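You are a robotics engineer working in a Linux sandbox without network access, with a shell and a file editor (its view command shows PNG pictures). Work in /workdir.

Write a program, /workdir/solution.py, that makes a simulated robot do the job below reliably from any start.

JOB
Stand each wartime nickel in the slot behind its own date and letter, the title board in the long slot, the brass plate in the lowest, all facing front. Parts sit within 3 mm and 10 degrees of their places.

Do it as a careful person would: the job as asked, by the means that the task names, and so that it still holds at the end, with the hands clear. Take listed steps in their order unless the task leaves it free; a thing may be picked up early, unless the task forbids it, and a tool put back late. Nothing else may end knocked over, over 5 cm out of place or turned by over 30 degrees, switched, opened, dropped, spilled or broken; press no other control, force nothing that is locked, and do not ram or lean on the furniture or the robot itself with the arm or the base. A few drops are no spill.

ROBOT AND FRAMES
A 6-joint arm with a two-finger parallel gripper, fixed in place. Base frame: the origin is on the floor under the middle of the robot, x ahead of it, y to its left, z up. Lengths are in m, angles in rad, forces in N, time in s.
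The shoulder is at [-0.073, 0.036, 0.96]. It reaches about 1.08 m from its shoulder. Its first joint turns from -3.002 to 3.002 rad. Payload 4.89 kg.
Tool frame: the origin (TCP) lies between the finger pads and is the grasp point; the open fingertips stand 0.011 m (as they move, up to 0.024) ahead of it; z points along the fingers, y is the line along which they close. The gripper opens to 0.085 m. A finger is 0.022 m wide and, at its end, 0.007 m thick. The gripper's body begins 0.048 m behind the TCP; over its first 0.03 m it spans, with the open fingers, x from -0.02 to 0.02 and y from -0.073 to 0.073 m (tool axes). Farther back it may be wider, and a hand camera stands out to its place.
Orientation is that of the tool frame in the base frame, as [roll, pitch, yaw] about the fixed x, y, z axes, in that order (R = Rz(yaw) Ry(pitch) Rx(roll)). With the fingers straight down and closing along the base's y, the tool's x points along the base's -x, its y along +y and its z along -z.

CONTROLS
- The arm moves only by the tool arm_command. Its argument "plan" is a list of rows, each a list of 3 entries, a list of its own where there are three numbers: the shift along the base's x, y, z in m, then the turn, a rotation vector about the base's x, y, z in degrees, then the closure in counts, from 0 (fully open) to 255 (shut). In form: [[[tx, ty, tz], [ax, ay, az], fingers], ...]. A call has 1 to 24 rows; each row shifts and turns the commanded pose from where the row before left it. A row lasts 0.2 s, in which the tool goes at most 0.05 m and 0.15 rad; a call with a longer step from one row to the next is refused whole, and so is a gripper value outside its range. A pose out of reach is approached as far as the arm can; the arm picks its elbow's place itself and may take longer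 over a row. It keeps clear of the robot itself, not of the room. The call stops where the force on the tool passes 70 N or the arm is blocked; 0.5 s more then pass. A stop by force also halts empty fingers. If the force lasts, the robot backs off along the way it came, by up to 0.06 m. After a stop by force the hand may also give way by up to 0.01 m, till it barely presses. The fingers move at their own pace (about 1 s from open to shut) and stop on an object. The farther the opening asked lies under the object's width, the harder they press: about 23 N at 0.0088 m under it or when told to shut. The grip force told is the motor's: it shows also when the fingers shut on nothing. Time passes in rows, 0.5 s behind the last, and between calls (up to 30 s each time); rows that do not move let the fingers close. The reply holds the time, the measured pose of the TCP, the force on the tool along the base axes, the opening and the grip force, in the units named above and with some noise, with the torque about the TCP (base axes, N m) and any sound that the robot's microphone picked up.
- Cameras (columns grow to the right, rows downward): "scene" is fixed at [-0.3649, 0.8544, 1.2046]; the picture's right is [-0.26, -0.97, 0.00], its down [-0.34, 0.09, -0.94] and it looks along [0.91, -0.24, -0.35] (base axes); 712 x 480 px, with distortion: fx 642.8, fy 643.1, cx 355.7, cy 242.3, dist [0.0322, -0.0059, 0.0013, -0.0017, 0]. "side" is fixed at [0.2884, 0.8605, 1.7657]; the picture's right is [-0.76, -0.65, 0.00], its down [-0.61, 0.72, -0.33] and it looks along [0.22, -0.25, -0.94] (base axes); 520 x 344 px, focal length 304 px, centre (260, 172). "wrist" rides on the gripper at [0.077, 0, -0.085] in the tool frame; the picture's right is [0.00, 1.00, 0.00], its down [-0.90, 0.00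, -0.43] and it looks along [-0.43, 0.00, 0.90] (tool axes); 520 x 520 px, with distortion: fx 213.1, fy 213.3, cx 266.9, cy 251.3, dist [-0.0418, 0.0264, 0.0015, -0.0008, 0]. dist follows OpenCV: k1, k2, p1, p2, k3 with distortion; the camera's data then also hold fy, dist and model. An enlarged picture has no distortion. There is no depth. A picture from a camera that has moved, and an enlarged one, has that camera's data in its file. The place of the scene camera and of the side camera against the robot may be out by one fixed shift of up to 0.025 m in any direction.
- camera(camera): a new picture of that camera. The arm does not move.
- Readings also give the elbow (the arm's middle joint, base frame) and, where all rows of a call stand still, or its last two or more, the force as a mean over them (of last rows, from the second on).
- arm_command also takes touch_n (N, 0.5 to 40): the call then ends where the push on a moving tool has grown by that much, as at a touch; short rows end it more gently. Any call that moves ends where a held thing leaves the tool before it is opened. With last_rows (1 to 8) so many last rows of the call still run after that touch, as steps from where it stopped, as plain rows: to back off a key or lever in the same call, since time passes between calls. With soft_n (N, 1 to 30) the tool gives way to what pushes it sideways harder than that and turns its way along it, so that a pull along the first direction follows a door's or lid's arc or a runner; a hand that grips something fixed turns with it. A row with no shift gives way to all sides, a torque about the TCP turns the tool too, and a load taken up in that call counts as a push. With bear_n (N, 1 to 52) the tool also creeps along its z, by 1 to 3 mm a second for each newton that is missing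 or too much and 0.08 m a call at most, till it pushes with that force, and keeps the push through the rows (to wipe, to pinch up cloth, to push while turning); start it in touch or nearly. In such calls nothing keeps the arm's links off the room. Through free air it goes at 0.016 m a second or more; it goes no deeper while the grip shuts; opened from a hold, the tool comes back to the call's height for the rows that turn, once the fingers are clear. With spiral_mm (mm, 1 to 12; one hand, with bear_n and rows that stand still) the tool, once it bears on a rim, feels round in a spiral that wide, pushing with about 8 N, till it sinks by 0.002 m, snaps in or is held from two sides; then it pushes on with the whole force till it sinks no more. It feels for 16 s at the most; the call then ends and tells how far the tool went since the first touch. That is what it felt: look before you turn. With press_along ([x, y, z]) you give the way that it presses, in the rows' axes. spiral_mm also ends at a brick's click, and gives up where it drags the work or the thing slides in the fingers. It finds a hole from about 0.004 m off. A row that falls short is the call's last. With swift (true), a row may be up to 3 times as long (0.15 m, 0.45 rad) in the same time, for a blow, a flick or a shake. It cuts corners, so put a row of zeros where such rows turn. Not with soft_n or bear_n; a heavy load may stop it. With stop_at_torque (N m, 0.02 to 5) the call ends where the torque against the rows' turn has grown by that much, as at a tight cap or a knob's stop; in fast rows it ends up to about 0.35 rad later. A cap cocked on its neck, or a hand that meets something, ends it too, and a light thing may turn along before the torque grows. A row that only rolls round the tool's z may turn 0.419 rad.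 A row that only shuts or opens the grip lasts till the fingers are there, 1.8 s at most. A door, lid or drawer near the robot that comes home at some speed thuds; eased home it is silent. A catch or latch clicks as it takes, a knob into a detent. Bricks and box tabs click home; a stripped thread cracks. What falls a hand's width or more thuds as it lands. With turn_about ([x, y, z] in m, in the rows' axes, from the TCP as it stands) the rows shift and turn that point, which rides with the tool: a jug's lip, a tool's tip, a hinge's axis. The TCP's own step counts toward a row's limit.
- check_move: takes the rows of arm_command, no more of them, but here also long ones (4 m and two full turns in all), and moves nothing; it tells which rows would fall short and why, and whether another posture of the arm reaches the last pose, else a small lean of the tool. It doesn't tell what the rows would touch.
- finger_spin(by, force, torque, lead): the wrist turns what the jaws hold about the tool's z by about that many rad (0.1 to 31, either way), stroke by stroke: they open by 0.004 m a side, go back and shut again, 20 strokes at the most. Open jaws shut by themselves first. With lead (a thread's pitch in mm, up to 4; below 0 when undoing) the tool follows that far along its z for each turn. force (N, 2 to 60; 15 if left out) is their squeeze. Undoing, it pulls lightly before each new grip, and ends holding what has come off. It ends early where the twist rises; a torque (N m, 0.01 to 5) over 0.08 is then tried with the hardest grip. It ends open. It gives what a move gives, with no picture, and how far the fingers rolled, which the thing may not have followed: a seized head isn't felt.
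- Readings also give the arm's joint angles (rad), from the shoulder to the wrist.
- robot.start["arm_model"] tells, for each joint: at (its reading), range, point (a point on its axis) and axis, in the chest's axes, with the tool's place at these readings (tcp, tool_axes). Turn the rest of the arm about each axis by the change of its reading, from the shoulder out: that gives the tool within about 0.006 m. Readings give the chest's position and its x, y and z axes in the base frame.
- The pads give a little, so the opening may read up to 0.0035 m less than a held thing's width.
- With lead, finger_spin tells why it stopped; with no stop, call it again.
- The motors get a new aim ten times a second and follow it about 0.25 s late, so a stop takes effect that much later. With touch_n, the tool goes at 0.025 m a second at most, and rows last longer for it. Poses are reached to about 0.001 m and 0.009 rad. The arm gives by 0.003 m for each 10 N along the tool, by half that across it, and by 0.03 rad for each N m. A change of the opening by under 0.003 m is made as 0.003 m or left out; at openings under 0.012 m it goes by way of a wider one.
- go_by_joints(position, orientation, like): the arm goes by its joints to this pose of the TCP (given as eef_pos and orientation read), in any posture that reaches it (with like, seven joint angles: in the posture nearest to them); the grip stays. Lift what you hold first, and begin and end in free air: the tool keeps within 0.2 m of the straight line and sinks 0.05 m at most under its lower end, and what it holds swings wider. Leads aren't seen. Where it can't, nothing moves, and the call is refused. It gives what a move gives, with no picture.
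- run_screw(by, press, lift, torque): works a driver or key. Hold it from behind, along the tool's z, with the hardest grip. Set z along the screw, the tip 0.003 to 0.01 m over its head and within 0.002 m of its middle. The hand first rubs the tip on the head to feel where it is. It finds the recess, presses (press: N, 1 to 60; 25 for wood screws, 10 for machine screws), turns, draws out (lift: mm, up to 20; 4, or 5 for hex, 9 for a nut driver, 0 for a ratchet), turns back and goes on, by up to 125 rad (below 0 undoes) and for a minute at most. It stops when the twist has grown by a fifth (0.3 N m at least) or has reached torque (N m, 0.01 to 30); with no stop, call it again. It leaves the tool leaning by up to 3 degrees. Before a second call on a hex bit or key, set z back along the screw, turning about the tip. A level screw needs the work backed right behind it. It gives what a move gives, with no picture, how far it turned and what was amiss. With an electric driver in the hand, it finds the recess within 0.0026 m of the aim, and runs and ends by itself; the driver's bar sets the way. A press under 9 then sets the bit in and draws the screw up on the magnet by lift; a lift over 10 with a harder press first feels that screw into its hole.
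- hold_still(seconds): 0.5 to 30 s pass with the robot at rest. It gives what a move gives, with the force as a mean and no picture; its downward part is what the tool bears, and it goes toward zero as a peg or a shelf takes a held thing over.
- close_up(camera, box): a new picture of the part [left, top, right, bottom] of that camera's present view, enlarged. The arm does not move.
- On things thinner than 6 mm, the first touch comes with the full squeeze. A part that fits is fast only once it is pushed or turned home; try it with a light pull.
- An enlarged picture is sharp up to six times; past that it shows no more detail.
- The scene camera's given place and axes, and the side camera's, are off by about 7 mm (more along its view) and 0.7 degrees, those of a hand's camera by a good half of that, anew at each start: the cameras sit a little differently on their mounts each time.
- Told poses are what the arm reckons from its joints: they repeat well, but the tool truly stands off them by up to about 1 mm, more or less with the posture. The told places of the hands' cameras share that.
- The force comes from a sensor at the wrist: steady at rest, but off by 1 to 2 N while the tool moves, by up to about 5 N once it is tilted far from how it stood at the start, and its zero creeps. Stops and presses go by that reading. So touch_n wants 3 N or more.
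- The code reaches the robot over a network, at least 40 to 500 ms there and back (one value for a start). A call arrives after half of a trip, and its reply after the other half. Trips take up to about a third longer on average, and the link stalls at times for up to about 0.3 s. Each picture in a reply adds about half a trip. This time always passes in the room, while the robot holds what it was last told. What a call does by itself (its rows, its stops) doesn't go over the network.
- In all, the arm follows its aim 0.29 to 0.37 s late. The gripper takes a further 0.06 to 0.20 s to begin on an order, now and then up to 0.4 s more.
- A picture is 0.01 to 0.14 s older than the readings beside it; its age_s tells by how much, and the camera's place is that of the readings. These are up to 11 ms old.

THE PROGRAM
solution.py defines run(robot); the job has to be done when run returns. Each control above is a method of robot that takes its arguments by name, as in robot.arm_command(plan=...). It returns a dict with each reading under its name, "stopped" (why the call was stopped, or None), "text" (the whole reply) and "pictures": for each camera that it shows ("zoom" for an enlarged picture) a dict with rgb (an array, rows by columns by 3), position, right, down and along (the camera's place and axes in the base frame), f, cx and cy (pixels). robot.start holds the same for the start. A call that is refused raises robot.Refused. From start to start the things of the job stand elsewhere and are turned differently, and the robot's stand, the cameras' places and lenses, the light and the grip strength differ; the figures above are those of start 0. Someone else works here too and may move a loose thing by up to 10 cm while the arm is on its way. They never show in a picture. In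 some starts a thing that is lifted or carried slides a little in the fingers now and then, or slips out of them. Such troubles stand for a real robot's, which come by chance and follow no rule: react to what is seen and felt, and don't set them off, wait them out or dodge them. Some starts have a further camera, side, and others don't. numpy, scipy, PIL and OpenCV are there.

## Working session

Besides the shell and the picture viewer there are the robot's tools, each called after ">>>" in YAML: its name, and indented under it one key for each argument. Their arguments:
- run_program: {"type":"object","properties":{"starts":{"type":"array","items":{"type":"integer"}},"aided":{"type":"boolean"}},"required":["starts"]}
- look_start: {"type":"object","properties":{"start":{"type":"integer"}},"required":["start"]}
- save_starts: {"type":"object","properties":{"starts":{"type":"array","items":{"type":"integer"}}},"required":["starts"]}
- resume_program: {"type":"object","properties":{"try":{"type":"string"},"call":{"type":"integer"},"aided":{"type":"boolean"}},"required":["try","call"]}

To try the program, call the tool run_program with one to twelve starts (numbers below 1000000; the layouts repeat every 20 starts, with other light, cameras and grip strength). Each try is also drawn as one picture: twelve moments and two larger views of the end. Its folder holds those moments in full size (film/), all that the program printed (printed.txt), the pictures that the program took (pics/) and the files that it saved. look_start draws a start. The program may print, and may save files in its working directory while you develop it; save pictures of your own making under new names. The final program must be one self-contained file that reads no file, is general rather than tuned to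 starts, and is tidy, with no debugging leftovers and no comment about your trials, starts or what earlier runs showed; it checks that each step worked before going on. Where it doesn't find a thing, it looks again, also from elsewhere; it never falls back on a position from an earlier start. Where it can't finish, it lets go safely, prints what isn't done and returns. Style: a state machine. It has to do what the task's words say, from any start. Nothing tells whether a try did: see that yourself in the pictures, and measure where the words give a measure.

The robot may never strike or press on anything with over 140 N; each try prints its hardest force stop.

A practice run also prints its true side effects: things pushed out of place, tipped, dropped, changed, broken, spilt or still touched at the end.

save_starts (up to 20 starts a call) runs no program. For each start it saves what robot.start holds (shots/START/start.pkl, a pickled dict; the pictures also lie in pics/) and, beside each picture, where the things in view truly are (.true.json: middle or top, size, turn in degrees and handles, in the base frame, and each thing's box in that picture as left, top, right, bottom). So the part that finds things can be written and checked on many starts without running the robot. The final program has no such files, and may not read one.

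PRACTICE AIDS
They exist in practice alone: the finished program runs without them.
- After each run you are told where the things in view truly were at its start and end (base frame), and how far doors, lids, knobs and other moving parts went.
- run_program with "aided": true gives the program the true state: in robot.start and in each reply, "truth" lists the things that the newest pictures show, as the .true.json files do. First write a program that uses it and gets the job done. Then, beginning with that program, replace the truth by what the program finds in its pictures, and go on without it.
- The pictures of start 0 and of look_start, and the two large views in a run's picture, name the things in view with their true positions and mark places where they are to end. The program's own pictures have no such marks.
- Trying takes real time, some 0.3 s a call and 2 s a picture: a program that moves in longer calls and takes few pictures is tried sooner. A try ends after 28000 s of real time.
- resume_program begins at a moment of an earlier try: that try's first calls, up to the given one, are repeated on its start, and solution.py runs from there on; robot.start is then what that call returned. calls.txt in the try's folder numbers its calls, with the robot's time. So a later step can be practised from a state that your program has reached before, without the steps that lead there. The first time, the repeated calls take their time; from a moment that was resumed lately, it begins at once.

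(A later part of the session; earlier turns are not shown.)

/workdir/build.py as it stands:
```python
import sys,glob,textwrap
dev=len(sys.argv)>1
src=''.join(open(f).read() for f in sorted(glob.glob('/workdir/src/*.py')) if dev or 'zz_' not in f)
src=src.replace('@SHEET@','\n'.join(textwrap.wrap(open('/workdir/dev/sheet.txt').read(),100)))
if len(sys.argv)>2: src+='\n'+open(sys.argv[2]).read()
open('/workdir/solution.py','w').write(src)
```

View /workdir/m.png

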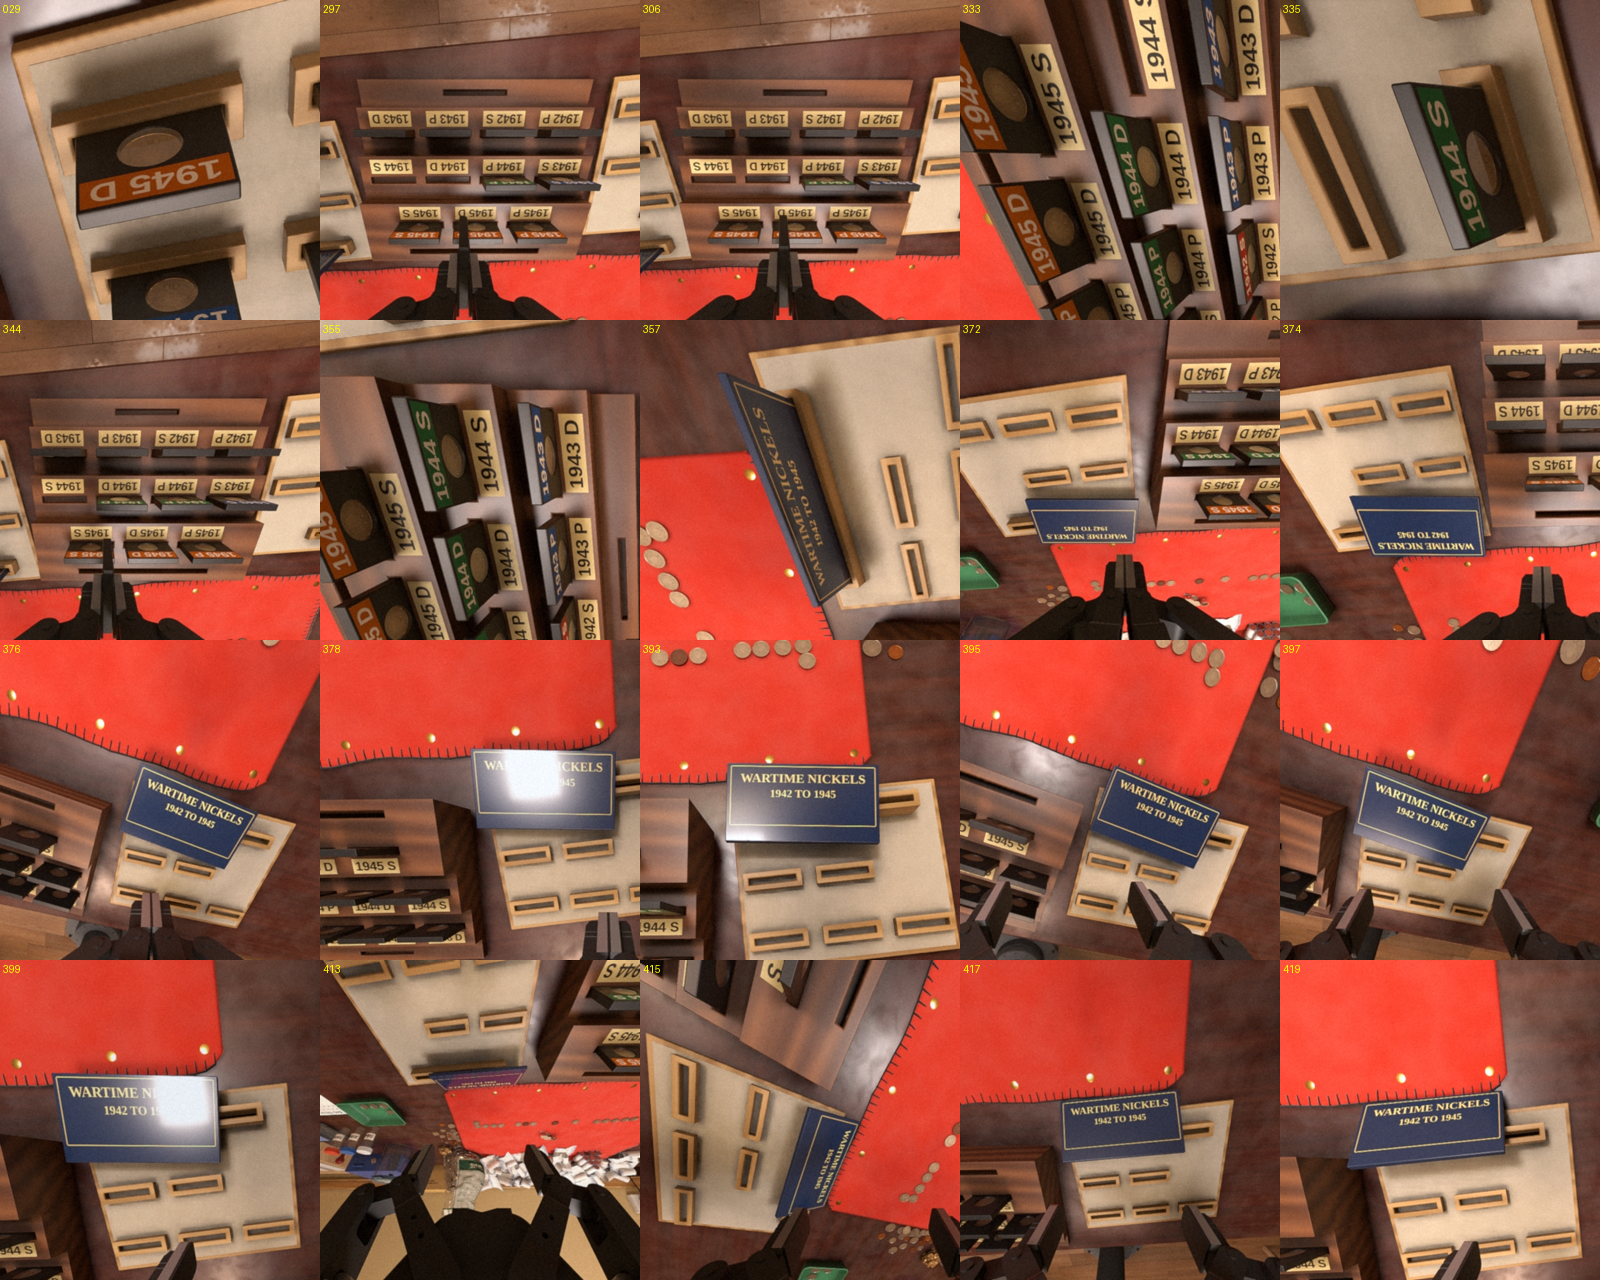

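```bash
cd /workdir && cat src/c_arm.py src/e_room.py
```

```text
# ---------------------------------------------------------------- the arm

FULL_OPENING = 85.3 * MM
HALF_FINGER = 11 * MM
LINK_RADIUS = 50 * MM
ROLL_LIMIT = 2.98
LEAST_SPARE = 3 * MM
ROOMY = 5 * MM
GIVE = 0.56 * MM    # how far the commanded pose runs ahead of the tool for each newton borne
DOWNWARD = pose(rotation=np.diag([1.0, -1.0, -1.0]))
CAMERA = pose([0.077, 0, -0.085], [[0, -0.9036, -0.4283], [1, 0, 0], [0, -0.4283, 0.9036]])


class Slipped(Exception):
    """The held part has left the fingers."""


def tool_pose(position, yaw, tilt=(0, 0, 0)):
    """Fingers down with the camera toward yaw, then tipped by the rotation vector tilt."""
    return pose(position) @ turn(tilt) @ turn(UP * yaw) @ DOWNWARD


def yaw_and_tilt(tool):
    axis = np.cross(-UP, tool[:3, 2])
    sine = np.linalg.norm(axis)
    tilt = axis / max(sine, 1e-9) * math.atan2(sine, -tool[2, 2])
    return bearing(turn(-tilt)[:3, :3] @ tool[:3, 0]), tilt


def fingertip(opening):
    """How far the fingertips stand ahead of the TCP at that opening."""
    return math.sqrt(0.0575 ** 2 - (opening / 2 - 0.0057) ** 2) - 0.033


@functools.cache
def hand_points(opening):
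    """Points on the outside of the hand, in the tool frame."""
    tip, half = fingertip(opening) / MM, opening / 2 / MM
    outer = [(11, half + 6.5, tip), (11, half + 12.5, tip - 7), (11, half + 12.5, tip - 39),
             (14, half + 28, tip - 44), (14, half + 32.5, tip - 51),
             (14, 62 + 0.16 * half, -65 - 0.5 * half)]
    pad = [(11, half, tip), (11, half, tip - 37.5)]
    links = [(20, half + 12, tip - 44), (20, 20, -80), (37.5, 20, -100)]
    palm = [(20, 15, -48), (20, 0, -48), (37.5, 0, -100)]
    lines = ((outer, (2, 6, 3, 2, 5)), (pad, (7,)), (links, (5, 3)), (palm, (2, 6)))
    sections = np.vstack([np.linspace(start, end, count, endpoint=False) for line, counts in lines
                          for start, end, count in zip(line, line[1:], counts)])
    points = [sections * [x, y, 1] for x in np.linspace(-1, 1, 5) for y in (-1, 1)]
    points += [lattice([32, 26, 32], 3) + [82, 0, -98], lattice([24, 36, 40], 3) + [-42, 0, -100]]
    return np.vstack(points) * MM


def clearances(points, boxes, radius=0.0):
    """How far each set of balls keeps outside the boxes (frame, size), up to ROOMY."""
    flat = np.ascontiguousarray(points.reshape(-1, 3).T, np.float32)
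    low, high = flat.min(axis=1, initial=9), flat.max(axis=1, initial=-9)
    least = np.full(flat.shape[1], ROOMY, np.float32)
    for frame, size in boxes:
        half = size / 2 + radius
        extent = np.abs(frame[:3, :3]) @ half + ROOMY
        if (frame[:3, 3] > low - extent).all() and (frame[:3, 3] < high + extent).all():
            near = np.flatnonzero(flat[2] < np.float32(frame[2, 3] + extent[2]))
            back = inverse(frame).astype(np.float32)
            local = back[:3, :3] @ flat.take(near, axis=1) + back[:3, 3:]
            beyond = (np.abs(local) - np.float32(half)[:, None]).max(axis=0)
            least[near] = np.minimum(least[near], beyond)
    return least.reshape(points.shape[:-1]).min(axis=-1)


class Arm:
    """Moves the tool in rows and keeps track of the commanded and the measured pose."""

    def __init__(self, robot):
        self.robot = robot
        model = robot.start["arm_model"]
        points, axes = np.array(model["point"]), np.array(model["axis"])
        self.base = np.array(robot.start["chest position"]) + points[0]
        self.length = sum(np.linalg.norm(np.cross(b - a, axes[1]))
                          for a, b in ((points[1], points[3]), (points[3], points[4])))
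        self.offset = (points[6] - points[0]) @ axes[1]
        self.wrist = abs((points[6] - points[5]) @ axes[5])
        self.hand = (model["tcp"] - points[5]) @ axes[6]
        self.closure = 0
        self.held_width = None
        self.unloaded = 0.0
        self.read(robot.start)
        self.aim, self.widest = self.tool, self.opening

    def read(self, reply):
        self.tool = pose(reply["eef_pos"],
                         Rotation.from_euler("xyz", reply["orientation"]).as_matrix())
        self.opening = reply["grip_width"]
        self.load = reply["force"][2] - self.unloaded
        self.stopped = reply.get("stopped")
        if self.held_width is not None and self.opening < self.held_width - 1.5 * MM:
            self.held_width, self.aim = None, self.tool
            raise Slipped

    def wrist_at(self, tools):
        """The wrist's centre, the first joint's angle, its heading and the wrist link's way."""
        fingers = tools[..., :3, 2]
        centre = tools[..., :3, 3] - self.hand * fingers
        x, y = centre[..., 0] - self.base[0], centre[..., 1] - self.base[1]
        swing = np.arctan2(y, x) - np.arcsin(np.minimum(1, self.offset / np.hypot(x, y)))
        radial = np.stack([np.cos(swing), np.sin(swing), 0 * swing], axis=-1)
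        link = UP * (fingers * radial).sum(axis=-1, keepdims=True) - radial * fingers[..., 2:]
        return centre, swing, radial, link / (np.linalg.norm(link, axis=-1, keepdims=True) + 1e-9)

    def posture(self, tools):
        """The reach to spare, the first joint's angle and the last joint's at each tool pose."""
        centre, swing, radial, link = self.wrist_at(tools)
        joint = centre - self.wrist * link - self.base
        spare = self.length - np.hypot((joint * radial).sum(axis=-1), joint[..., 2])
        across, along = ((link * tools[..., :3, axis]).sum(axis=-1) for axis in (1, 0))
        return spare, swing, np.arctan2(across, -along)

    def spare(self, tools):
        """The reach to spare at each tool pose; below zero where the arm cannot take it."""
        spare, _, roll = self.posture(tools)
        return np.where((np.abs(roll) < ROLL_LIMIT) & (spare < 0.5), spare, -1.0)

    def links(self, tools):
        """Points along the middle of the hand's body, the wrist and the forearm's end."""
        centre, _, radial, link = self.wrist_at(tools)
        joint = centre - self.wrist * link
        forearm = joint - self.offset * np.cross(UP, radial)
        chain = [tools[..., :3, 3] - 0.135 * tools[..., :3, 2], centre, joint, forearm,
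                 0.7 * forearm + 0.3 * self.base]
        return np.concatenate([np.linspace(start, end, 4, axis=-2)
                               for start, end in zip(chain, chain[1:])], axis=-2)

    def outward(self, point):
        return heading(bearing(point - self.base))

    def drawn_in(self, tool, spare=LEAST_SPARE):
        """The pose, moved toward the robot as far as it takes to reach it."""
        for _ in range(20):
            lack = spare - self.posture(tool)[0]
            if lack < 0.1 * MM:
                break
            tool = shifted(tool, -lack * self.outward(tool[:3, 3]))
        return tool

    def path(self, start, goal, step):
        """Poses from start to goal, turning the way round that the wrist allows."""
        (yaw, tilt), (goal_yaw, goal_tilt) = yaw_and_tilt(start), yaw_and_tilt(goal)
        (_, swing, roll), (_, goal_swing, goal_roll) = self.posture(start), self.posture(goal)
        sweep = goal_yaw - yaw
        sweep += math.tau * round((goal_swing - swing - goal_roll + roll - sweep) / math.tau)
        count = math.ceil(max(distance(start, goal) / step, 1,
                              (abs(sweep) + np.linalg.norm(goal_tilt - tilt)) / 0.135))
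        return [tool_pose(start[:3, 3] + (goal - start)[:3, 3] * share,
                          yaw + sweep * share, tilt + (goal_tilt - tilt) * share)
                for share in np.arange(1, count + 1) / count]

    def move(self, *goals, step=0.04, rest=2, touch=None):
        """Goes through the goals and rests for some rows. Tells whether it got there."""
        poses = [self.aim]
        for start, goal in zip((self.aim, *goals), goals):
            for tool in map(self.drawn_in, self.path(start, goal, step)):
                poses += self.path(poses[-1], tool, 0.048)
        poses += [poses[-1]] * rest
        options = {"touch_n": touch} if touch else {}
        for first in range(0, len(poses) - 1, 24):
            stretch = poses[first:first + 25]
            rows = [[(b - a)[:3, 3].tolist(), np.degrees(turn_between(a, b)).tolist(), self.closure]
                    for a, b in zip(stretch, stretch[1:])]
            self.read(self.robot.arm_command(plan=rows, **options))
            self.aim = stretch[-1]
            if (self.stopped or distance(self.aim, self.tool) > 6 * MM
                    or angle_between(self.aim, self.tool) > 3 * DEG):
                self.aim = self.tool
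                return False
        if rest and (distance(self.aim, self.tool) > 2 * MM
                     or angle_between(self.aim, self.tool) > 1 * DEG):
            self.aim = self.tool
        return True

    def tare(self):
        """Takes the present force reading, with the tool in free air, for no load."""
        self.unloaded, self.load = self.unloaded + self.load, 0.0

    def press(self, force, soft=True):
        """Presses straight down with that force; if soft, it gives way to the sides."""
        rows = [[[0, 0, 0], [0, 0, 0], self.closure]] * 12
        options = {"soft_n": 1} if soft else {}
        for _ in range(3):
            self.read(self.robot.arm_command(plan=rows, bear_n=max(force + self.unloaded, 1),
                                             press_along=[0, 0, -1], **options))
            self.aim = shifted(self.tool, -UP * GIVE * max(self.load, 0))
            if self.load > 0.65 * force:
                break

    def set_opening(self, opening):
        self.held_width = None
        self.closure = int(np.clip(round(255 * (1 - opening / FULL_OPENING)), 0, 255))

    def open(self, opening):
        self.set_opening(opening)
        self.move(rest=3)

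    def grip(self, width):
        """Shuts the fingers. Tells whether they hold something of that width."""
        self.open(width - 12 * MM)
        if abs(self.opening - width) < 2.5 * MM:
            self.held_width = self.opening
        return self.held_width is not None

    def settle(self, goal, point):
        """Trims the commanded pose until this point of the tool stands where the goal puts it."""
        for _ in range(4):
            error = carry(goal, point) - carry(self.tool, point)
            if np.linalg.norm(error[:2]) < 0.35 * MM and abs(error[2]) < 0.8 * MM:
                break
            if not self.move(shifted(self.aim, np.clip(0.85 * error, -2 * MM, 2 * MM)), rest=1):
                break


class Eye:
    """The hand camera: where to hold it, and its pictures."""

    def __init__(self, arm):
        self.arm = arm
        self.mount = np.zeros(6)
        picture = arm.robot.start["pictures"]["wrist"]
        self.focal, self.centre = picture["f"], np.array([picture["cx"], picture["cy"]])
        self.width = picture["rgb"].shape[0]

    def pixels(self, tool, points):
        local = carry(inverse(nudged(tool @ CAMERA, self.mount)), points)
        return self.centre + self.focal * local[:, :2] / np.maximum(local[:, 2:], 1 * MM)

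    def look(self, points):
        """A picture enlarged around the points."""
        pixels = np.clip(self.pixels(self.arm.tool, points), 0, self.width)
        side = np.clip(1.06 * np.ptp(pixels, axis=0).max() + 6, self.width / 6, self.width)
        low = np.clip((pixels.min(0) + pixels.max(0) - side) / 2, 0, self.width - side)
        box = [int(value) for value in (*low, *(low + side))]
        reply = self.arm.robot.close_up(camera="wrist", box=box)
        return View(reply["pictures"]["zoom"], self.mount)

    def vantage(self, place, points, like):
        """A tool pose near like in its turn, the camera near place and the points in clear view."""
        tilt = np.cross(self.arm.outward(place), UP)
        turns = [like] + [tool_pose(place, yaw * DEG, tilt * lean * DEG)
                          for yaw in range(0, 360, 20) for lean in (0, 15, 30)]
        best, least = self.arm.aim, math.inf
        for tool in turns:
            wanted = pose(place - tool[:3, :3] @ CAMERA[:3, 3], tool[:3, :3])
            tool = self.arm.drawn_in(wanted, 10 * MM)
            pixels = self.pixels(tool, points)
            hidden = np.maximum(np.maximum([20, 20] - pixels, pixels - [500, 268]), 0).max()
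            cost = hidden / 10 + distance(tool, wanted) / 0.02 + angle_between(tool, like)
            if self.arm.spare(tool) > 0 and cost < least:
                best, least = tool, cost
        return best


# ---------------------------------------------------------------- the room as known

# How far a thing may be off its expected frame, along and about its own axes.
LOOSE = np.array([50 * MM, 50 * MM, 30 * MM, 0.5 * DEG, 0.5 * DEG, 10 * DEG])
ON_TABLE = np.array([50 * MM, 50 * MM, 0.7 * MM, 0.15 * DEG, 0.15 * DEG, 10 * DEG])
STANDING = np.array([20 * MM, 20 * MM, 0.25 * MM, 1 * DEG, 0.2 * DEG, 10 * DEG])
IN_SLOT = np.array([20 * MM, 0.3 * MM, 20 * MM, 1 * DEG, 10 * DEG, 0.5 * DEG])
ASLANT = np.array([20 * MM, 3 * MM, 20 * MM, 5 * DEG, 10 * DEG, 0.5 * DEG])
FREE = np.array([20 * MM, 20 * MM, 20 * MM, 15 * DEG, 15 * DEG, 15 * DEG])
LEANS = np.array([0, -8, 8, -3.5, 3.5]) * DEG
LEAST_OUTLINE = {HOLDER: 0.55, TITLE: 0.72, PLATE: 0.67}
SEATED = np.array([2.4, 2.4, 3.2]) * MM
LEANING = np.array([3, 10, 4]) * MM


class Room:
    """Where the table, the stand and the parts are, as far as the pictures have shown."""

    def __init__(self, table):
        self.table = table
        self.stand = None
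        self.labels = [label_print(k, None) for k in range(len(LABELS))]
        self.parts = [Part(date, HOLDER, holder_prints(date)) for date in DATES]
        self.parts += [Part("title board", TITLE, TITLE_PRINTS, LONG_SLOT),
                       Part("brass plate", PLATE, PLATE_PRINTS, LOWEST_SLOT)]
        self.named = {part.name: part for part in self.parts}

    def fixtures(self):
        """The table, the stand, the trays and their rests, as boxes (frame, size)."""
        boxes = [(pose([0, 0, self.table - 0.05]), np.array([4, 4, 0.1]))]
        for front, top in STEPS if self.stand is not None else []:
            depth = STAND_SIZE[1] / 2 - front
            boxes.append((self.stand @ pose([0, front + depth / 2, top / 2]),
                          np.array([STAND_SIZE[0], depth, top])))
        for part in self.parts:
            if part.rest is not None:
                (width, thickness, height), rise = part.kind.size, part.kind.rest_height
                boxes.append((part.rest @ pose(UP * (rise - height) / 2),
                              np.array([width + 14 * MM, thickness + 10 * MM, rise])))
                if part.kind is not HOLDER:
                    boxes.append((self.tray_of(part), TRAY_SIZE))
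        return boxes

    @staticmethod
    def tray_of(part):
        return part.rest @ pose(-BACK_REST - UP * (part.kind.size[2] + TRAY_SIZE[2]) / 2)

    def others(self, part=None, seated=False):
        """The other parts as boxes, where they are or else where they are to end."""
        return [(self.seat_of(other) if seated else other.pose, other.kind.size)
                for other in self.parts if other is not part and other.pose is not None]

    def covered(self, part, frame, others):
        """Whether another part is in the way of this one at that frame or just above."""
        points = carry(frame, lattice(part.kind.size, 9))
        points = np.vstack([points + UP * rise * MM for rise in (0, 13, 30)])
        return clearances(points, others) < -2 * MM

    def seat_of(self, part):
        return self.stand @ part.seat

    def in_stand(self, frame):
        inside = np.abs(carry(inverse(self.stand), frame[:3, 3])[:2]) < STAND_SIZE[:2] / 2
        return inside.all() and is_upright(frame)

    def stopovers(self, part, others, near):
        """Frames at which to set a part down for a new grasp.

        It may stand in a free slot, stand on a tray behind an empty rest, or lie on that rest.
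        """
        def nearest_free(frames, count):
            free = [frame for frame in frames if not self.covered(part, frame, others)]
            return sorted(free, key=lambda frame: np.linalg.norm(frame[:3, 3] - near))[:count]
        _, thickness, height = part.kind.size
        seats = [self.seat_of(other) for other in self.parts if other.kind is part.kind]
        frames = [seat @ pose(UP * (part.kind.height(spin) - height) / 2) @ spin @ flip
                  for seat in [self.seat_of(part)] + nearest_free(seats, 1)
                  for spin in QUARTER_TURNS for flip in HALF_TURNS]
        rests = [other.rest @ pose(-UP * HOLDER.size[2] / 2) for other in self.parts
                 if other.kind is HOLDER and other.moved]
        behind = [rest @ pose([0, 33 * MM, height / 2]) for rest in rests if part.kind is not TITLE]
        frames += [frame @ flip for frame in nearest_free(behind, 2) for flip in HALF_TURNS]
        face_down = (part.last if part.pose is None else part.pose)[2, 1] > 0.5
        lying = shifted(turn([math.pi * (face_down - 0.5), 0, 0]),
                        UP * (HOLDER.rest_height + thickness / 2))
        return frames + [frame @ turn([0, eighth * 45 * DEG, 0])
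                         for frame in nearest_free([rest @ lying for rest in rests], 2)
                         for eighth in range(8)]

    def landing_spots(self, part, phase):
        """Spots ever farther from the way between a part's rest and where it was last."""
        way = np.linspace(part.last[:3, 3], part.rest[:3, 3], 5)[[0, 4, 2, 1, 3]] * [1, 1, 0]
        spots = [way[0]]
        for radius, turns, point in itertools.product((0, 0.125, 0.24), range(12), way):
            spot = point + radius * heading(phase + turns * 150 * DEG)
            if np.linalg.norm(spots - spot, axis=1).min() > (0.115 if radius else 0.07):
                spots.append(spot)
        return np.array(spots) + UP * (self.table + 0.025)

    def is_known(self, frame):
        return any(distance(frame, other) < 5 * MM for other, _ in self.others())

    def is_wedged(self, part, frame):
        """Whether the part would rest against others there, which then blur its outline."""
        points = carry(frame, lattice(part.kind.size, 5))
        return (abs(clearances(points, self.others(part))) < 2.5 * MM
                and clearances(points, self.fixtures()) > -4 * MM)

    def standing_height(self, kind):
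        return self.table + TRAY_SIZE[2] + kind.size[2] / 2

    def spot_stand(self, view, level, spread, likely=()):
        """The stand's frame and sightings in a view, wherever it is; or None."""
        guesses = stand_guesses(view, level, False) + stand_guesses(view, level, True)
        found = [track([view], guess, self.labels, spread, 8 * MM, 4)
                 for guess in (*likely, *(frame for _, frame in guesses))]
        return max(filter(None, found), key=lambda fit: len(fit[1]), default=None)

    def note_stand(self, view, anywhere):
        """Updates the stand's frame, and that of the parts in it. Tells whether it was seen."""
        prior = shifted(self.stand, UP * (self.table - self.stand[2, 3]))
        found = (track([view], prior, self.labels, ON_TABLE, 5 * MM, 3)
                 or anywhere and self.spot_stand(view, self.table, ON_TABLE))
        if not found or not self.labels_agree(view, *found):
            return False
        self.stand = found[0]
        for part in self.parts:
            if part.berth is not None:
                part.pose = self.stand @ part.berth
        return True

    def labels_agree(self, view, frame, sightings):
        """Whether the labels read as they should; a fit that is one slot off does not."""
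        return np.mean([DATES[date_scores(view, frame, s.lettering).argmax()] == s.lettering.date
                        for s in sightings]) > 0.6

    def note_rest(self, part, frame):
        """Notes a part that stands on its tray. A tray that has moved takes its rests along."""
        half = UP * part.kind.size[2] / 2
        rest = upright(carry(frame, -half) + half, bearing(frame[:, 0]))
        if part.kind is not HOLDER and part.rest is not None and distance(part.rest, rest) > 4 * MM:
            tray = [(self.tray_of(part), TRAY_SIZE + UP)]
            for other in self.parts:
                if other.moved and clearances(other.rest[None, :3, 3], tray) < 0:
                    other.rest = rest @ inverse(part.rest) @ other.rest
        part.pose, part.rest = frame, rest

    def note_resting(self, view, part):
        """Tells whether the view shows the part in its rest, where it may lean."""
        rest = shifted(part.rest, UP * (self.standing_height(part.kind) - part.rest[2, 3]))
        for lean in LEANS:
            found = track([view], leaning(rest, part.kind, lean), part.prints, STANDING, 6 * MM)
            if found and (part.kind is not HOLDER or read_holder(view, found[0]) == part.name):
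                self.note_rest(part, found[0])
                return True
        return False

    def note_standing(self, view):
        """Notes each missing part that stands on a tray in this view."""
        wanted = {part.name: part for part in self.parts if part.pose is None and not part.moved}
        searches = [(HOLDER, holder_prints(None), None)] if set(wanted) & set(DATES) else []
        searches += [(p.kind, p.prints, p) for p in wanted.values() if p.kind is not HOLDER]
        for kind, prints, known in searches:
            for guess in standing_guesses(view, prints[0], self.standing_height(kind)):
                found = not self.is_known(guess) and track([view], guess, prints, STANDING, 6 * MM,
                                                           min(len(prints), 2))
                part = found and (known or wanted.get(read_holder(view, found[0])))
                if part:
                    self.note_rest(part, found[0])
                    part.shade = shade_of(view, part.pose, kind)

    def identify(self, part, frame, views):
        """The holder at that frame, by its date. If it is another one, this one is missing."""
        view = max(views, key=lambda view: view.facing(frame @ FACE))
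        other = self.named.get(read_holder(view, frame), part)
        if other is not part:
            part.mislay()
            part.searches = 0
            if other.pose is not None and not other.placed and distance(frame, other.pose) > 0.03:
                part.last = other.pose
            other.mislay()
        return other

    def note_part(self, part, frame, views):
        """Notes and gives the part at that frame. The views are those that show its lettering."""
        if part.kind is HOLDER and views:
            part = self.identify(part, frame, views)
        error = inverse(self.seat_of(part)) @ frame
        part.pose, part.moved, part.searches = frame, True, 0
        part.read = part.read or bool(views)
        part.placed = ((np.abs(error[:3, 3] + UP * MM) < SEATED).all()
                       and angle_between(error, np.eye(4)) < 7 * DEG
                       and (part.kind is PLATE or bool(views)))
        part.leans = (not part.placed and part.kind is not PLATE and bool(views)
                      and (np.abs(error[:3, 3]) < LEANING).all() and error[0, 0] > math.cos(3 * DEG)
                      and error[2, 2] > 0)
        if part.placed:
            part.berth, part.pose = part.seat, self.seat_of(part)
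        return part

    def note_slotted(self, views, part):
        """The part that the views show in the slot into which this one was put; or None."""
        for lean in LEANS:
            frame = leaning(self.stand @ part.berth, part.kind, lean)
            fits = [track(views, frame @ spin, part.marks, ASLANT if views[1:] else IN_SLOT, 8 * MM)
                    for spin in part.kind.spins]
            if any(fits):
                break
        frame, sightings = max(filter(None, fits), key=lambda fit: len(reading(fit[1])),
                               default=(None, []))
        if not reading(sightings):
            if len(sightings) < 2:
                return None
            if not part.read and max(view.facing(frame @ FACE) for view in views) > 0.43:
                frame = frame @ HALF_TURNS[1]
        part = self.note_part(part, frame, reading(sightings))
        part.berth = inverse(self.stand) @ part.pose
        return part

    def by_lettering(self, views, part, glimpses):
        """The frame of a part that is about upright, from its lettering in two views or more."""
        for view, guesses in zip(views, glimpses):
            for guess in (part.rest, self.seat_of(part), *guesses):
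                if self.is_known(guess):
                    continue
                found = track([view], guess, part.prints, FREE, 10 * MM)
                found = found and track(views, found[0], part.prints, FREE, 6 * MM)
                read_in = set(reading(found[1])) if found and not self.is_known(found[0]) else ()
                if len(read_in) > 1 and (part.kind is not HOLDER
                                         or any(read_holder(seen, found[0]) for seen in read_in)):
                    return found[0], reading(found[1])
        return None

    def by_outline(self, views, part, near, glimpses):
        """The frame of a part that lies or leans anyhow, and the views that show its lettering."""
        evidence = [Evidence(view, part, self.others(part)) for view in views]
        guesses = outline_guesses(evidence, part.kind, near)
        guesses += [swayed(frame, part.prints[0]) for frame in glimpses if not self.is_known(frame)]
        guesses += [[frame] for frame in (part.last, part.rest, part.rest @ HALF_TURNS[1],
                                          self.seat_of(part))]
        frame, score = fit_outline(evidence, part.kind, guesses)
        tint = max(seen.tint(frame, Wireframe(part.kind)) for seen in evidence)
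        frame, read_in = orient(views, part, frame)
        wedged = part.kind is HOLDER and self.is_wedged(part, frame)
        clear = score > LEAST_OUTLINE[part.kind] * (0.75 if wedged else 1) and tint > 0
        if (clear or read_in) and not self.is_known(frame):
            return frame, read_in
        return None

    def spot_part(self, views, part, near):
        """The part's frame near that point and the views that show its lettering; or None."""
        glimpses = [standing_guesses(view, part.prints[0], self.standing_height(part.kind))
                    for view in views]
        return (self.by_lettering(views, part, glimpses)
                or self.by_outline(views, part, near, sum(glimpses, [])))
```

```bash
cd /workdir && cat src/zz_dev.py dev/inject4.py dev/mkresume.py && diff <(cat old/src_v6_shove/f_job.py) src/f_job.py | grep -n -A40 "def shove" | head -70
```

```text
# ======== DEV HOOK (not in final) ========
import pickle as _pk, traceback as _tb, time as _time
np.set_printoptions(precision=1, suppress=True, linewidth=200)
_T0 = _time.time(); _LOG = []; _F = open("dev.txt", "w") if __name__ != "solution" else None
def dbg(*a): print(*a, file=_F, flush=True)
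class _Spy:
    def __init__(s, r): s.r = r; s.start = r.start; s.Refused = r.Refused; s.n = 0; s.truth = {}; s.last = r.start; s.job = None; s.state = ""; s.t = 0
    def __getattr__(s, name):
        def call(**kw):
            if s.n > 2500 or _time.time() - _T0 > 3600: raise SystemError("dev budget spent")
            try: rep = getattr(s.r, name)(**kw)
            except s.r.Refused as e: dbg("   REFUSED", s.n, str(e)[:300]); s.n += 1; raise
            s.n += 1
            if "time" in rep: s.last = rep; s.t = rep["time"]
            if rep.get("stopped") and "as much as was asked" not in rep["stopped"]: dbg("   STOP", s.n, s.state, rep["stopped"][:110], np.array(rep["eef_pos"]) * 1000, rep["force"])
            for line in rep["text"].split("\n"):
                if any(k in line for k in ("sound", "heard", "short")): dbg("   TEXT", s.n, line[:160])
            if rep.get("pictures"):
                j = s.job; s.things = rep.get("truth"); r = j.room
                pic = dict(list(rep["pictures"].values())[0]); pic["rgb"] = cv2.imencode(".jpg", pic["rgb"], [1, 97])[1]
                _LOG.append(dict(n=s.n, pic=pic, state=s.state, tool=j.arm.tool, mount=j.eye.mount, stand=r.stand, table=r.table, part=j.part and j.part.name,
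                                 parts={p.name: {k: getattr(p, k) for k in ("pose", "rest", "last", "berth", "shade", "moved", "placed", "mouth")} for p in r.parts},
                                 in_hand=j.in_hand, truth=rep.get("truth"), opening=j.arm.opening))
            return rep
        return call
def _near(spy, frame, key):
    T = [t for t in (getattr(spy, "things", None) or []) if key in t["name"]]
    if not T or frame is None: return ""
    t = min(T, key=lambda t: np.linalg.norm(np.array(t["centre"]) - frame[:3, 3]))
    e = (frame[:3, 3] - t["centre"]) @ frame[:3, :3] * 1000
    return f"err{e} yaw{(bearing(frame[:, 0]) / DEG - t['yaw'] + 180) % 360 - 180:.1f} tilt{math.degrees(math.acos(min(1, frame[2, 2]))):.0f}/{t['tilt']}"
_KEY = lambda p: "holder" if p.kind is HOLDER else p.name
def run(robot):
    spy = _Spy(robot); job = Job(spy); spy.job = job; room = job.room
    push0 = job.push
    def push(goal, force, soft=True):
        gap = push0(goal, force, soft); d = inverse(job.target) @ job.arm.tool @ job.in_hand
        dbg(f"    push {force:.0f}N gap {gap * 1000:.1f} at{d[:3, 3] * 1000} rot{turn_between(np.eye(4), d) / DEG}", spy.last["force"], spy.last["moment"]); return gap
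    job.push = push
    fo0 = fit_outline
    def fo(*a):
        F, sc = fo0(*a); dbg(f"    outline {sc:.2f} {F[:3, 3] * 1000}"); return F, sc
    globals()["fit_outline"] = fo
    np0 = room.note_part
    def npart(part, frame, views):
        q = np0(part, frame, views); d = inverse(room.seat_of(q)) @ frame
        dbg(f"    noted {q.name} placed={q.placed} seen{len(views)}", f"{d[:3, 3] * 1000} {turn_between(np.eye(4), d) / DEG}" if room.in_stand(frame) else f"at{frame[:3, 3] * 1000} up{-frame[2, 1]:.2f}", _near(spy, frame, _KEY(q))); return q
    room.note_part = npart
    state = globals().get("_first", lambda j: j.find_stand)(job)
    try:
        for _ in range(500):
            if not state: break
            name = spy.state = state.__name__; t0 = _time.process_time(); n0 = spy.n
            state = job.step(state); p = job.part; extra = ""
            if name in ("calibrate",): extra = f"mount{job.eye.mount * 1000} table {room.table:.4f}"
            if name in ("calibrate", "sight_slot", "find_stand") and room.stand is not None: extra += " " + _near(spy, room.stand @ pose([0, 0, .035]), "stand") + f" {room.stand[:3, 3] * 1000} {bearing(room.stand[:, 0]) / DEG:.2f}"
            if name == "inspect": extra = f"leads {np.median(job.leads, axis=0) * 1000}"
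            if name == "survey": extra = "missing " + str([q.name for q in room.parts if q.pose is None and not q.placed])
            if name == "choose" and p: extra = p.name
            if name == "sight_part": extra = _near(spy, p.pose, _KEY(p))
            if name == "take" and job.in_hand is not None: g = job.grasp; extra = f"{'F' if g.by_faces else 'E' if g.force == 12 else 'C'} cost={g.cost:.1f} z={g.tool[:3, 2]} tilt={math.degrees(math.acos(min(1, -job.arm.tool[2, 2]))):.0f} spare={job.arm.posture(job.arm.tool)[0] * 1000:.0f} w={job.arm.opening}"
            if name not in ("lift", "release", "choose") or not state or state.__name__ not in ("sight_slot", "verify", "sight_part"):
                dbg(f"[{n0}-{spy.n} t{spy.t:.0f} c{_time.process_time() - t0:.1f}] {name} {p.name if p else ''} {extra}")
    except Exception:
        dbg(_tb.format_exc()); raise
    finally:
        _pk.dump(_LOG, open("log.pkl", "wb"))
def _first(job):
    room, arm, spy = job.room, job.arm, job.robot; real = spy.r.arm_command; st = dict(left=None, done=[])
    rng = np.random.default_rng(int(spy.start["pictures"]["scene"]["rgb"].astype(float).mean() * 1000)); victim = DATES[rng.integers(11)]
    pl = job.planners[TITLE]; pl.cost = pl.cost + np.array([6.0 * (g.tight and abs(g.cost - round(g.cost)) < .01) for g in pl.grasps])
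    lift0 = job.lift
    def lift():
        p = job.part; st["left"] = None
        again = p.kind is TITLE and st["done"].count(p.name) < 3 and job.source[2, 2] < -.5 and is_upright(p.last)and p.berth is None and distance(p.last, p.rest) < .01
        if again:
            st["done"].append(p.name); st["left"] = int(rng.integers(5, 22))
        return lift0()
    job.lift = lift
    def arm_command(**kw):
        if st["left"] is None or job.in_hand is None or spy.state not in ("lift", "sight_slot", "insert") or "bear_n" in kw: return spy.__getattr__("arm_command")(**kw)
        rows = kw["plan"]; moving = [i for i, r in enumerate(rows) if np.abs(r[0]).sum() + np.abs(r[1]).sum() / 100 > .003]
        if st["left"] >= len(moving): st["left"] -= len(moving); return spy.__getattr__("arm_command")(**kw)
        k = moving[st["left"]]; st["left"] = None; c = max(arm.closure - 60, 0); k0 = max(k - 2, 0)
        rep = spy.__getattr__("arm_command")(plan=rows[:k0] + [[r[0], r[1], c] for r in rows[k0:k + 2]])
        arm.held_width = None; arm.closure = c; arm.read(rep); arm.aim = arm.tool
        dbg("    INJECT drop", job.part.name, spy.state, (inverse(room.stand) @ arm.tool)[:3, 3] * 1000); raise Slipped
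    spy.arm_command = arm_command
    return job.find_stand
"""python3 dev/mkresume.py runs/033_start448:78 ... -> dev/resume.py (picks the state whose tool pose matches robot.start)"""
import sys,pickle,base64,numpy as np
S=[]
for a in sys.argv[1:]:
    d,n=a.split(':'); L=pickle.load(open(d+'/log.pkl','rb'))
    e=[e for e in L if e['n']==int(n)][0]
    def pl(v):
        if isinstance(v,np.ndarray): return v.tolist()
        if isinstance(v,dict): return {k:pl(x) for k,x in v.items()}
        if isinstance(v,np.generic): return v.item()
        return v
    S.append(pl({k:e[k] for k in e if k not in('pic','truth')}))
open('dev/resume.py','w').write('_STATES = '+repr(S)+'''
_E0 = Eye.__init__
def _E1(self, arm):
    arm.robot.start["pictures"].update(arm.robot.r.camera(camera="wrist")["pictures"]); _E0(self, arm)
Eye.__init__ = _E1
def _first(job):
    room, arm = job.room, job.arm
    e = min(_STATES, key=lambda e: distance(np.array(e["tool"]), arm.tool)); A = lambda v: np.array(v) if isinstance(v, list) else v
    room.stand, room.table, job.eye.mount = A(e["stand"]), e["table"], A(e["mount"])
    for p in room.parts:
        for k, v in e["parts"][p.name].items(): setattr(p, k, A(v))
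    room.labels = [label_print(k, min(DATES, key=lambda d: np.linalg.norm(room.named[d].mouth - LABELS[k] - LABEL_TO_SLOT))) for k in range(11)]
    job.part, job.in_hand = room.named[e["part"]], A(e["in_hand"])
    job.grasp = min(job.planners[job.part.kind].grasps, key=lambda g: distance(inverse(g.tool), job.in_hand) + angle_between(inverse(g.tool), job.in_hand))
    job.source = job.part.last @ inverse(job.in_hand)
    arm.set_opening(job.grasp.width - 12 * MM); arm.held_width = arm.opening
    job.choose = lambda: None
    return job.sight_slot
''')
190:<     def shove(self):
191-<         """Pushes a fallen part that no grasp fits toward a place where one does."""
192-<         arm, part = self.arm, self.part
193-<         cost, tool, shift = min(self.ways_to_shove(part), key=lambda option: option[0],
194-<                                 default=(math.inf, None, None))
195-<         arm.set_opening(0)
196-<         if cost < math.inf and self.come_down_on(shifted(tool, UP * 8 * MM)):
197-<             arm.move(shifted(tool, -UP * 7 * MM), step=1.5 * MM, rest=0, touch=TOUCH)
198-<             behind = shifted(tool, UP * ((arm.tool - tool)[2, 3] + 2 * MM))
199-<             arm.move(behind)
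200-<             arm.move(shifted(behind, shift * (1 + 6 * MM / np.linalg.norm(shift))), step=5 * MM,
201-<                      touch=1.5 * TOUCH)
202-<             part.pose = shifted(part.pose, (arm.tool - behind)[:3, 3])
203-<             arm.move(shifted(arm.aim, -shift * 5 * MM / np.linalg.norm(shift)))
204-<         return self.search
205-< 
206-550,551c535,538
207-<         for self.part in [part for part in self.room.parts if part.placed]:
208-<             if not (view and self.room.note_slotted([view], self.part) and self.part.placed):
209----
210->         for part in (part for part in self.room.parts if part.placed):
211->             found = view and self.room.note_slotted([view], part)
212->             if not (found and found.placed):
213->                 self.part = found or part
```

```bash
cd /workdir && sed -i '/^SHEET_PITCH = /d; /^LABEL_SIZE = /d' src/a_model.py && grep -n "SHEET_PITCH\|LABEL_SIZE" src/*.py; python3 build.py dev
```

```text
(no output)
```

>>> run_program:
  starts: [560]
  aided: true

```text
start 560: the program ran to its end; ended at 971 s after 444 calls; force stops 0; side effects: none; picture: runs/046_start560/film.png
truly, at the start (base frame, m): stepped coin stand middle [0.515, 0.667, 0.795], turned -49.0 degrees; wartime nickel holder middle [0.675, 0.543, 0.793], turned -43.0 degrees; wartime nickel holder middle [0.271, 0.825, 0.793], turned -44.0 degrees; wartime nickel holder middle [0.688, 0.44, 0.793], turned -43.0 degrees; wartime nickel holder middle [0.26, 0.928, 0.793], turned -44.0 degrees; wartime nickel holder middle [0.374, 0.816, 0.793], turned -44.0 degrees; wartime nickel holder middle [0.733, 0.488, 0.793], turned -43.0 degrees; wartime nickel holder middle [0.214, 0.881, 0.793], turned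 -44.0 degrees; wartime nickel holder middle [0.63, 0.495, 0.793], turned -43.0 degrees; wartime nickel holder middle [0.746, 0.385, 0.793], turned -43.0 degrees; wartime nickel holder middle [0.328, 0.769, 0.793], turned -44.0 degrees; wartime nickel holder middle [0.317, 0.872, 0.793], turned -44.0 degrees; title board middle [0.782, 0.539, 0.81], turned -43.0 degrees; brass plate middle [0.366, 0.922, 0.782], turned -44.0 degrees
truly, at the end (base frame, m): stepped coin stand middle [0.515, 0.667, 0.795], turned -49.0 degrees; wartime nickel holder middle [0.418, 0.708, 0.806], turned -49.0 degrees; wartime nickel holder middle [0.459, 0.661, 0.806], turned -49.0 degrees; wartime nickel holder middle [0.501, 0.613, 0.806], turned -49.0 degrees; wartime nickel holder middle [0.542, 0.566, 0.806], turned -49.0 degrees; wartime nickel holder middle [0.455, 0.74, 0.826], turned -49.0 degrees; wartime nickel holder middle [0.496, 0.692, 0.826], turned -49.0 degrees; wartime nickel holder middle [0.537, 0.645, 0.826], turned -49.0 degrees; wartime nickel holder middle [0.578, 0.597, 0.826], turned -49.0 degrees; wartime nickel holder middle [0.511, 0.748, 0.846], turned -49.0 degrees; wartime nickel holder middle [0.553, 0.699, 0.846], turned -49.0 degrees; wartime nickel holder middle [0.594, 0.652, 0.846], turned -49.0 degrees; title board middle [0.58, 0.723, 0.854], turned -49.0 degrees; brass plate middle [0.448, 0.61, 0.78], turned -49.0 degrees; first nickel board middle [0.319, 0.874, 0.768], turned -44.0 degrees; second nickel board middle [0.735, 0.49, 0.774], turned -43.0 degrees
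truly, parts that move: scale tare button slides from 0 (shut) to 2 (open) mm: -0 at the start, -0 to -0 on the way, -0 at the end
All parts stand in their slots.
```

```bash
cd /workdir && grep -n "lose\|search\|title\|STOP\|outline" runs/046_start560/dev.txt | cut -c1-220 | head -60; diff <(cut -d' ' -f1,4 runs/046_start560/calls.txt) <(cut -d' ' -f1,4 runs/045_start560/calls.txt) | head
```

```text
20:   STOP 84 sight_slot stopped in row 9: the held thing left the tool; the commanded pose is now the measured one [394.3 812.2 950.8] [-0.5, -0.1, 0.6]
23:[84-84 t181 c0.0] lose 1945 S 
25:    outline 0.65 [316.9 833.3 779.7]
26:    outline 0.63 [317.  832.9 779.9]
28:[84-105 t232 c4.5] search 1945 S 
47:    outline 0.68 [317. 833. 780.]
49:[168-177 t399 c2.4] search 1945 S 
54:    outline 0.69 [768.  409.8 793.2]
56:[198-209 t486 c2.1] search 1945 S 
106:[381-383 t840 c0.1] sight_part title board err[0.1 0.5 0.4] yaw-0.6 tilt0/0
107:[383-392 t855 c0.1] take title board F cost=0.0 z=[ 0.  0. -1.] tilt=0 spare=14 w=0.006
108:[393-395 t862 c0.3] sight_slot title board  err[-0.9  1.1  0.5] yaw-0.4 tilt0/0 [515.2 668.4 760.5] -49.37
110:[395-400 t879 c0.0] insert title board 
111:[400-402 t884 c0.2] sight_slot title board  err[-1.2  0.8  0.5] yaw-0.4 tilt0/0 [514.9 668.4 760.5] -49.37
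113:[402-411 t906 c0.1] insert title board 
114:    noted title board placed=True seen3 [ 0.4 -0.7 -0.2] [0.2 0.1 0. ] err[-0.5  0.4 -0.2] yaw-0.3 tilt0/0
115:[414-416 t914 c0.2] verify title board 
135:    noted title board placed=True seen3 [ 0.3 -0.2 -0.8] [ 0.7 -0.   0.1] err[-0.4  1.  -0.7] yaw-0.3 tilt1/0
30c30
< 30 arm_command
---
> 30 close_up
32c32
< 32 close_up
---
> 32 arm_command
39c39
< 39 arm_command
```

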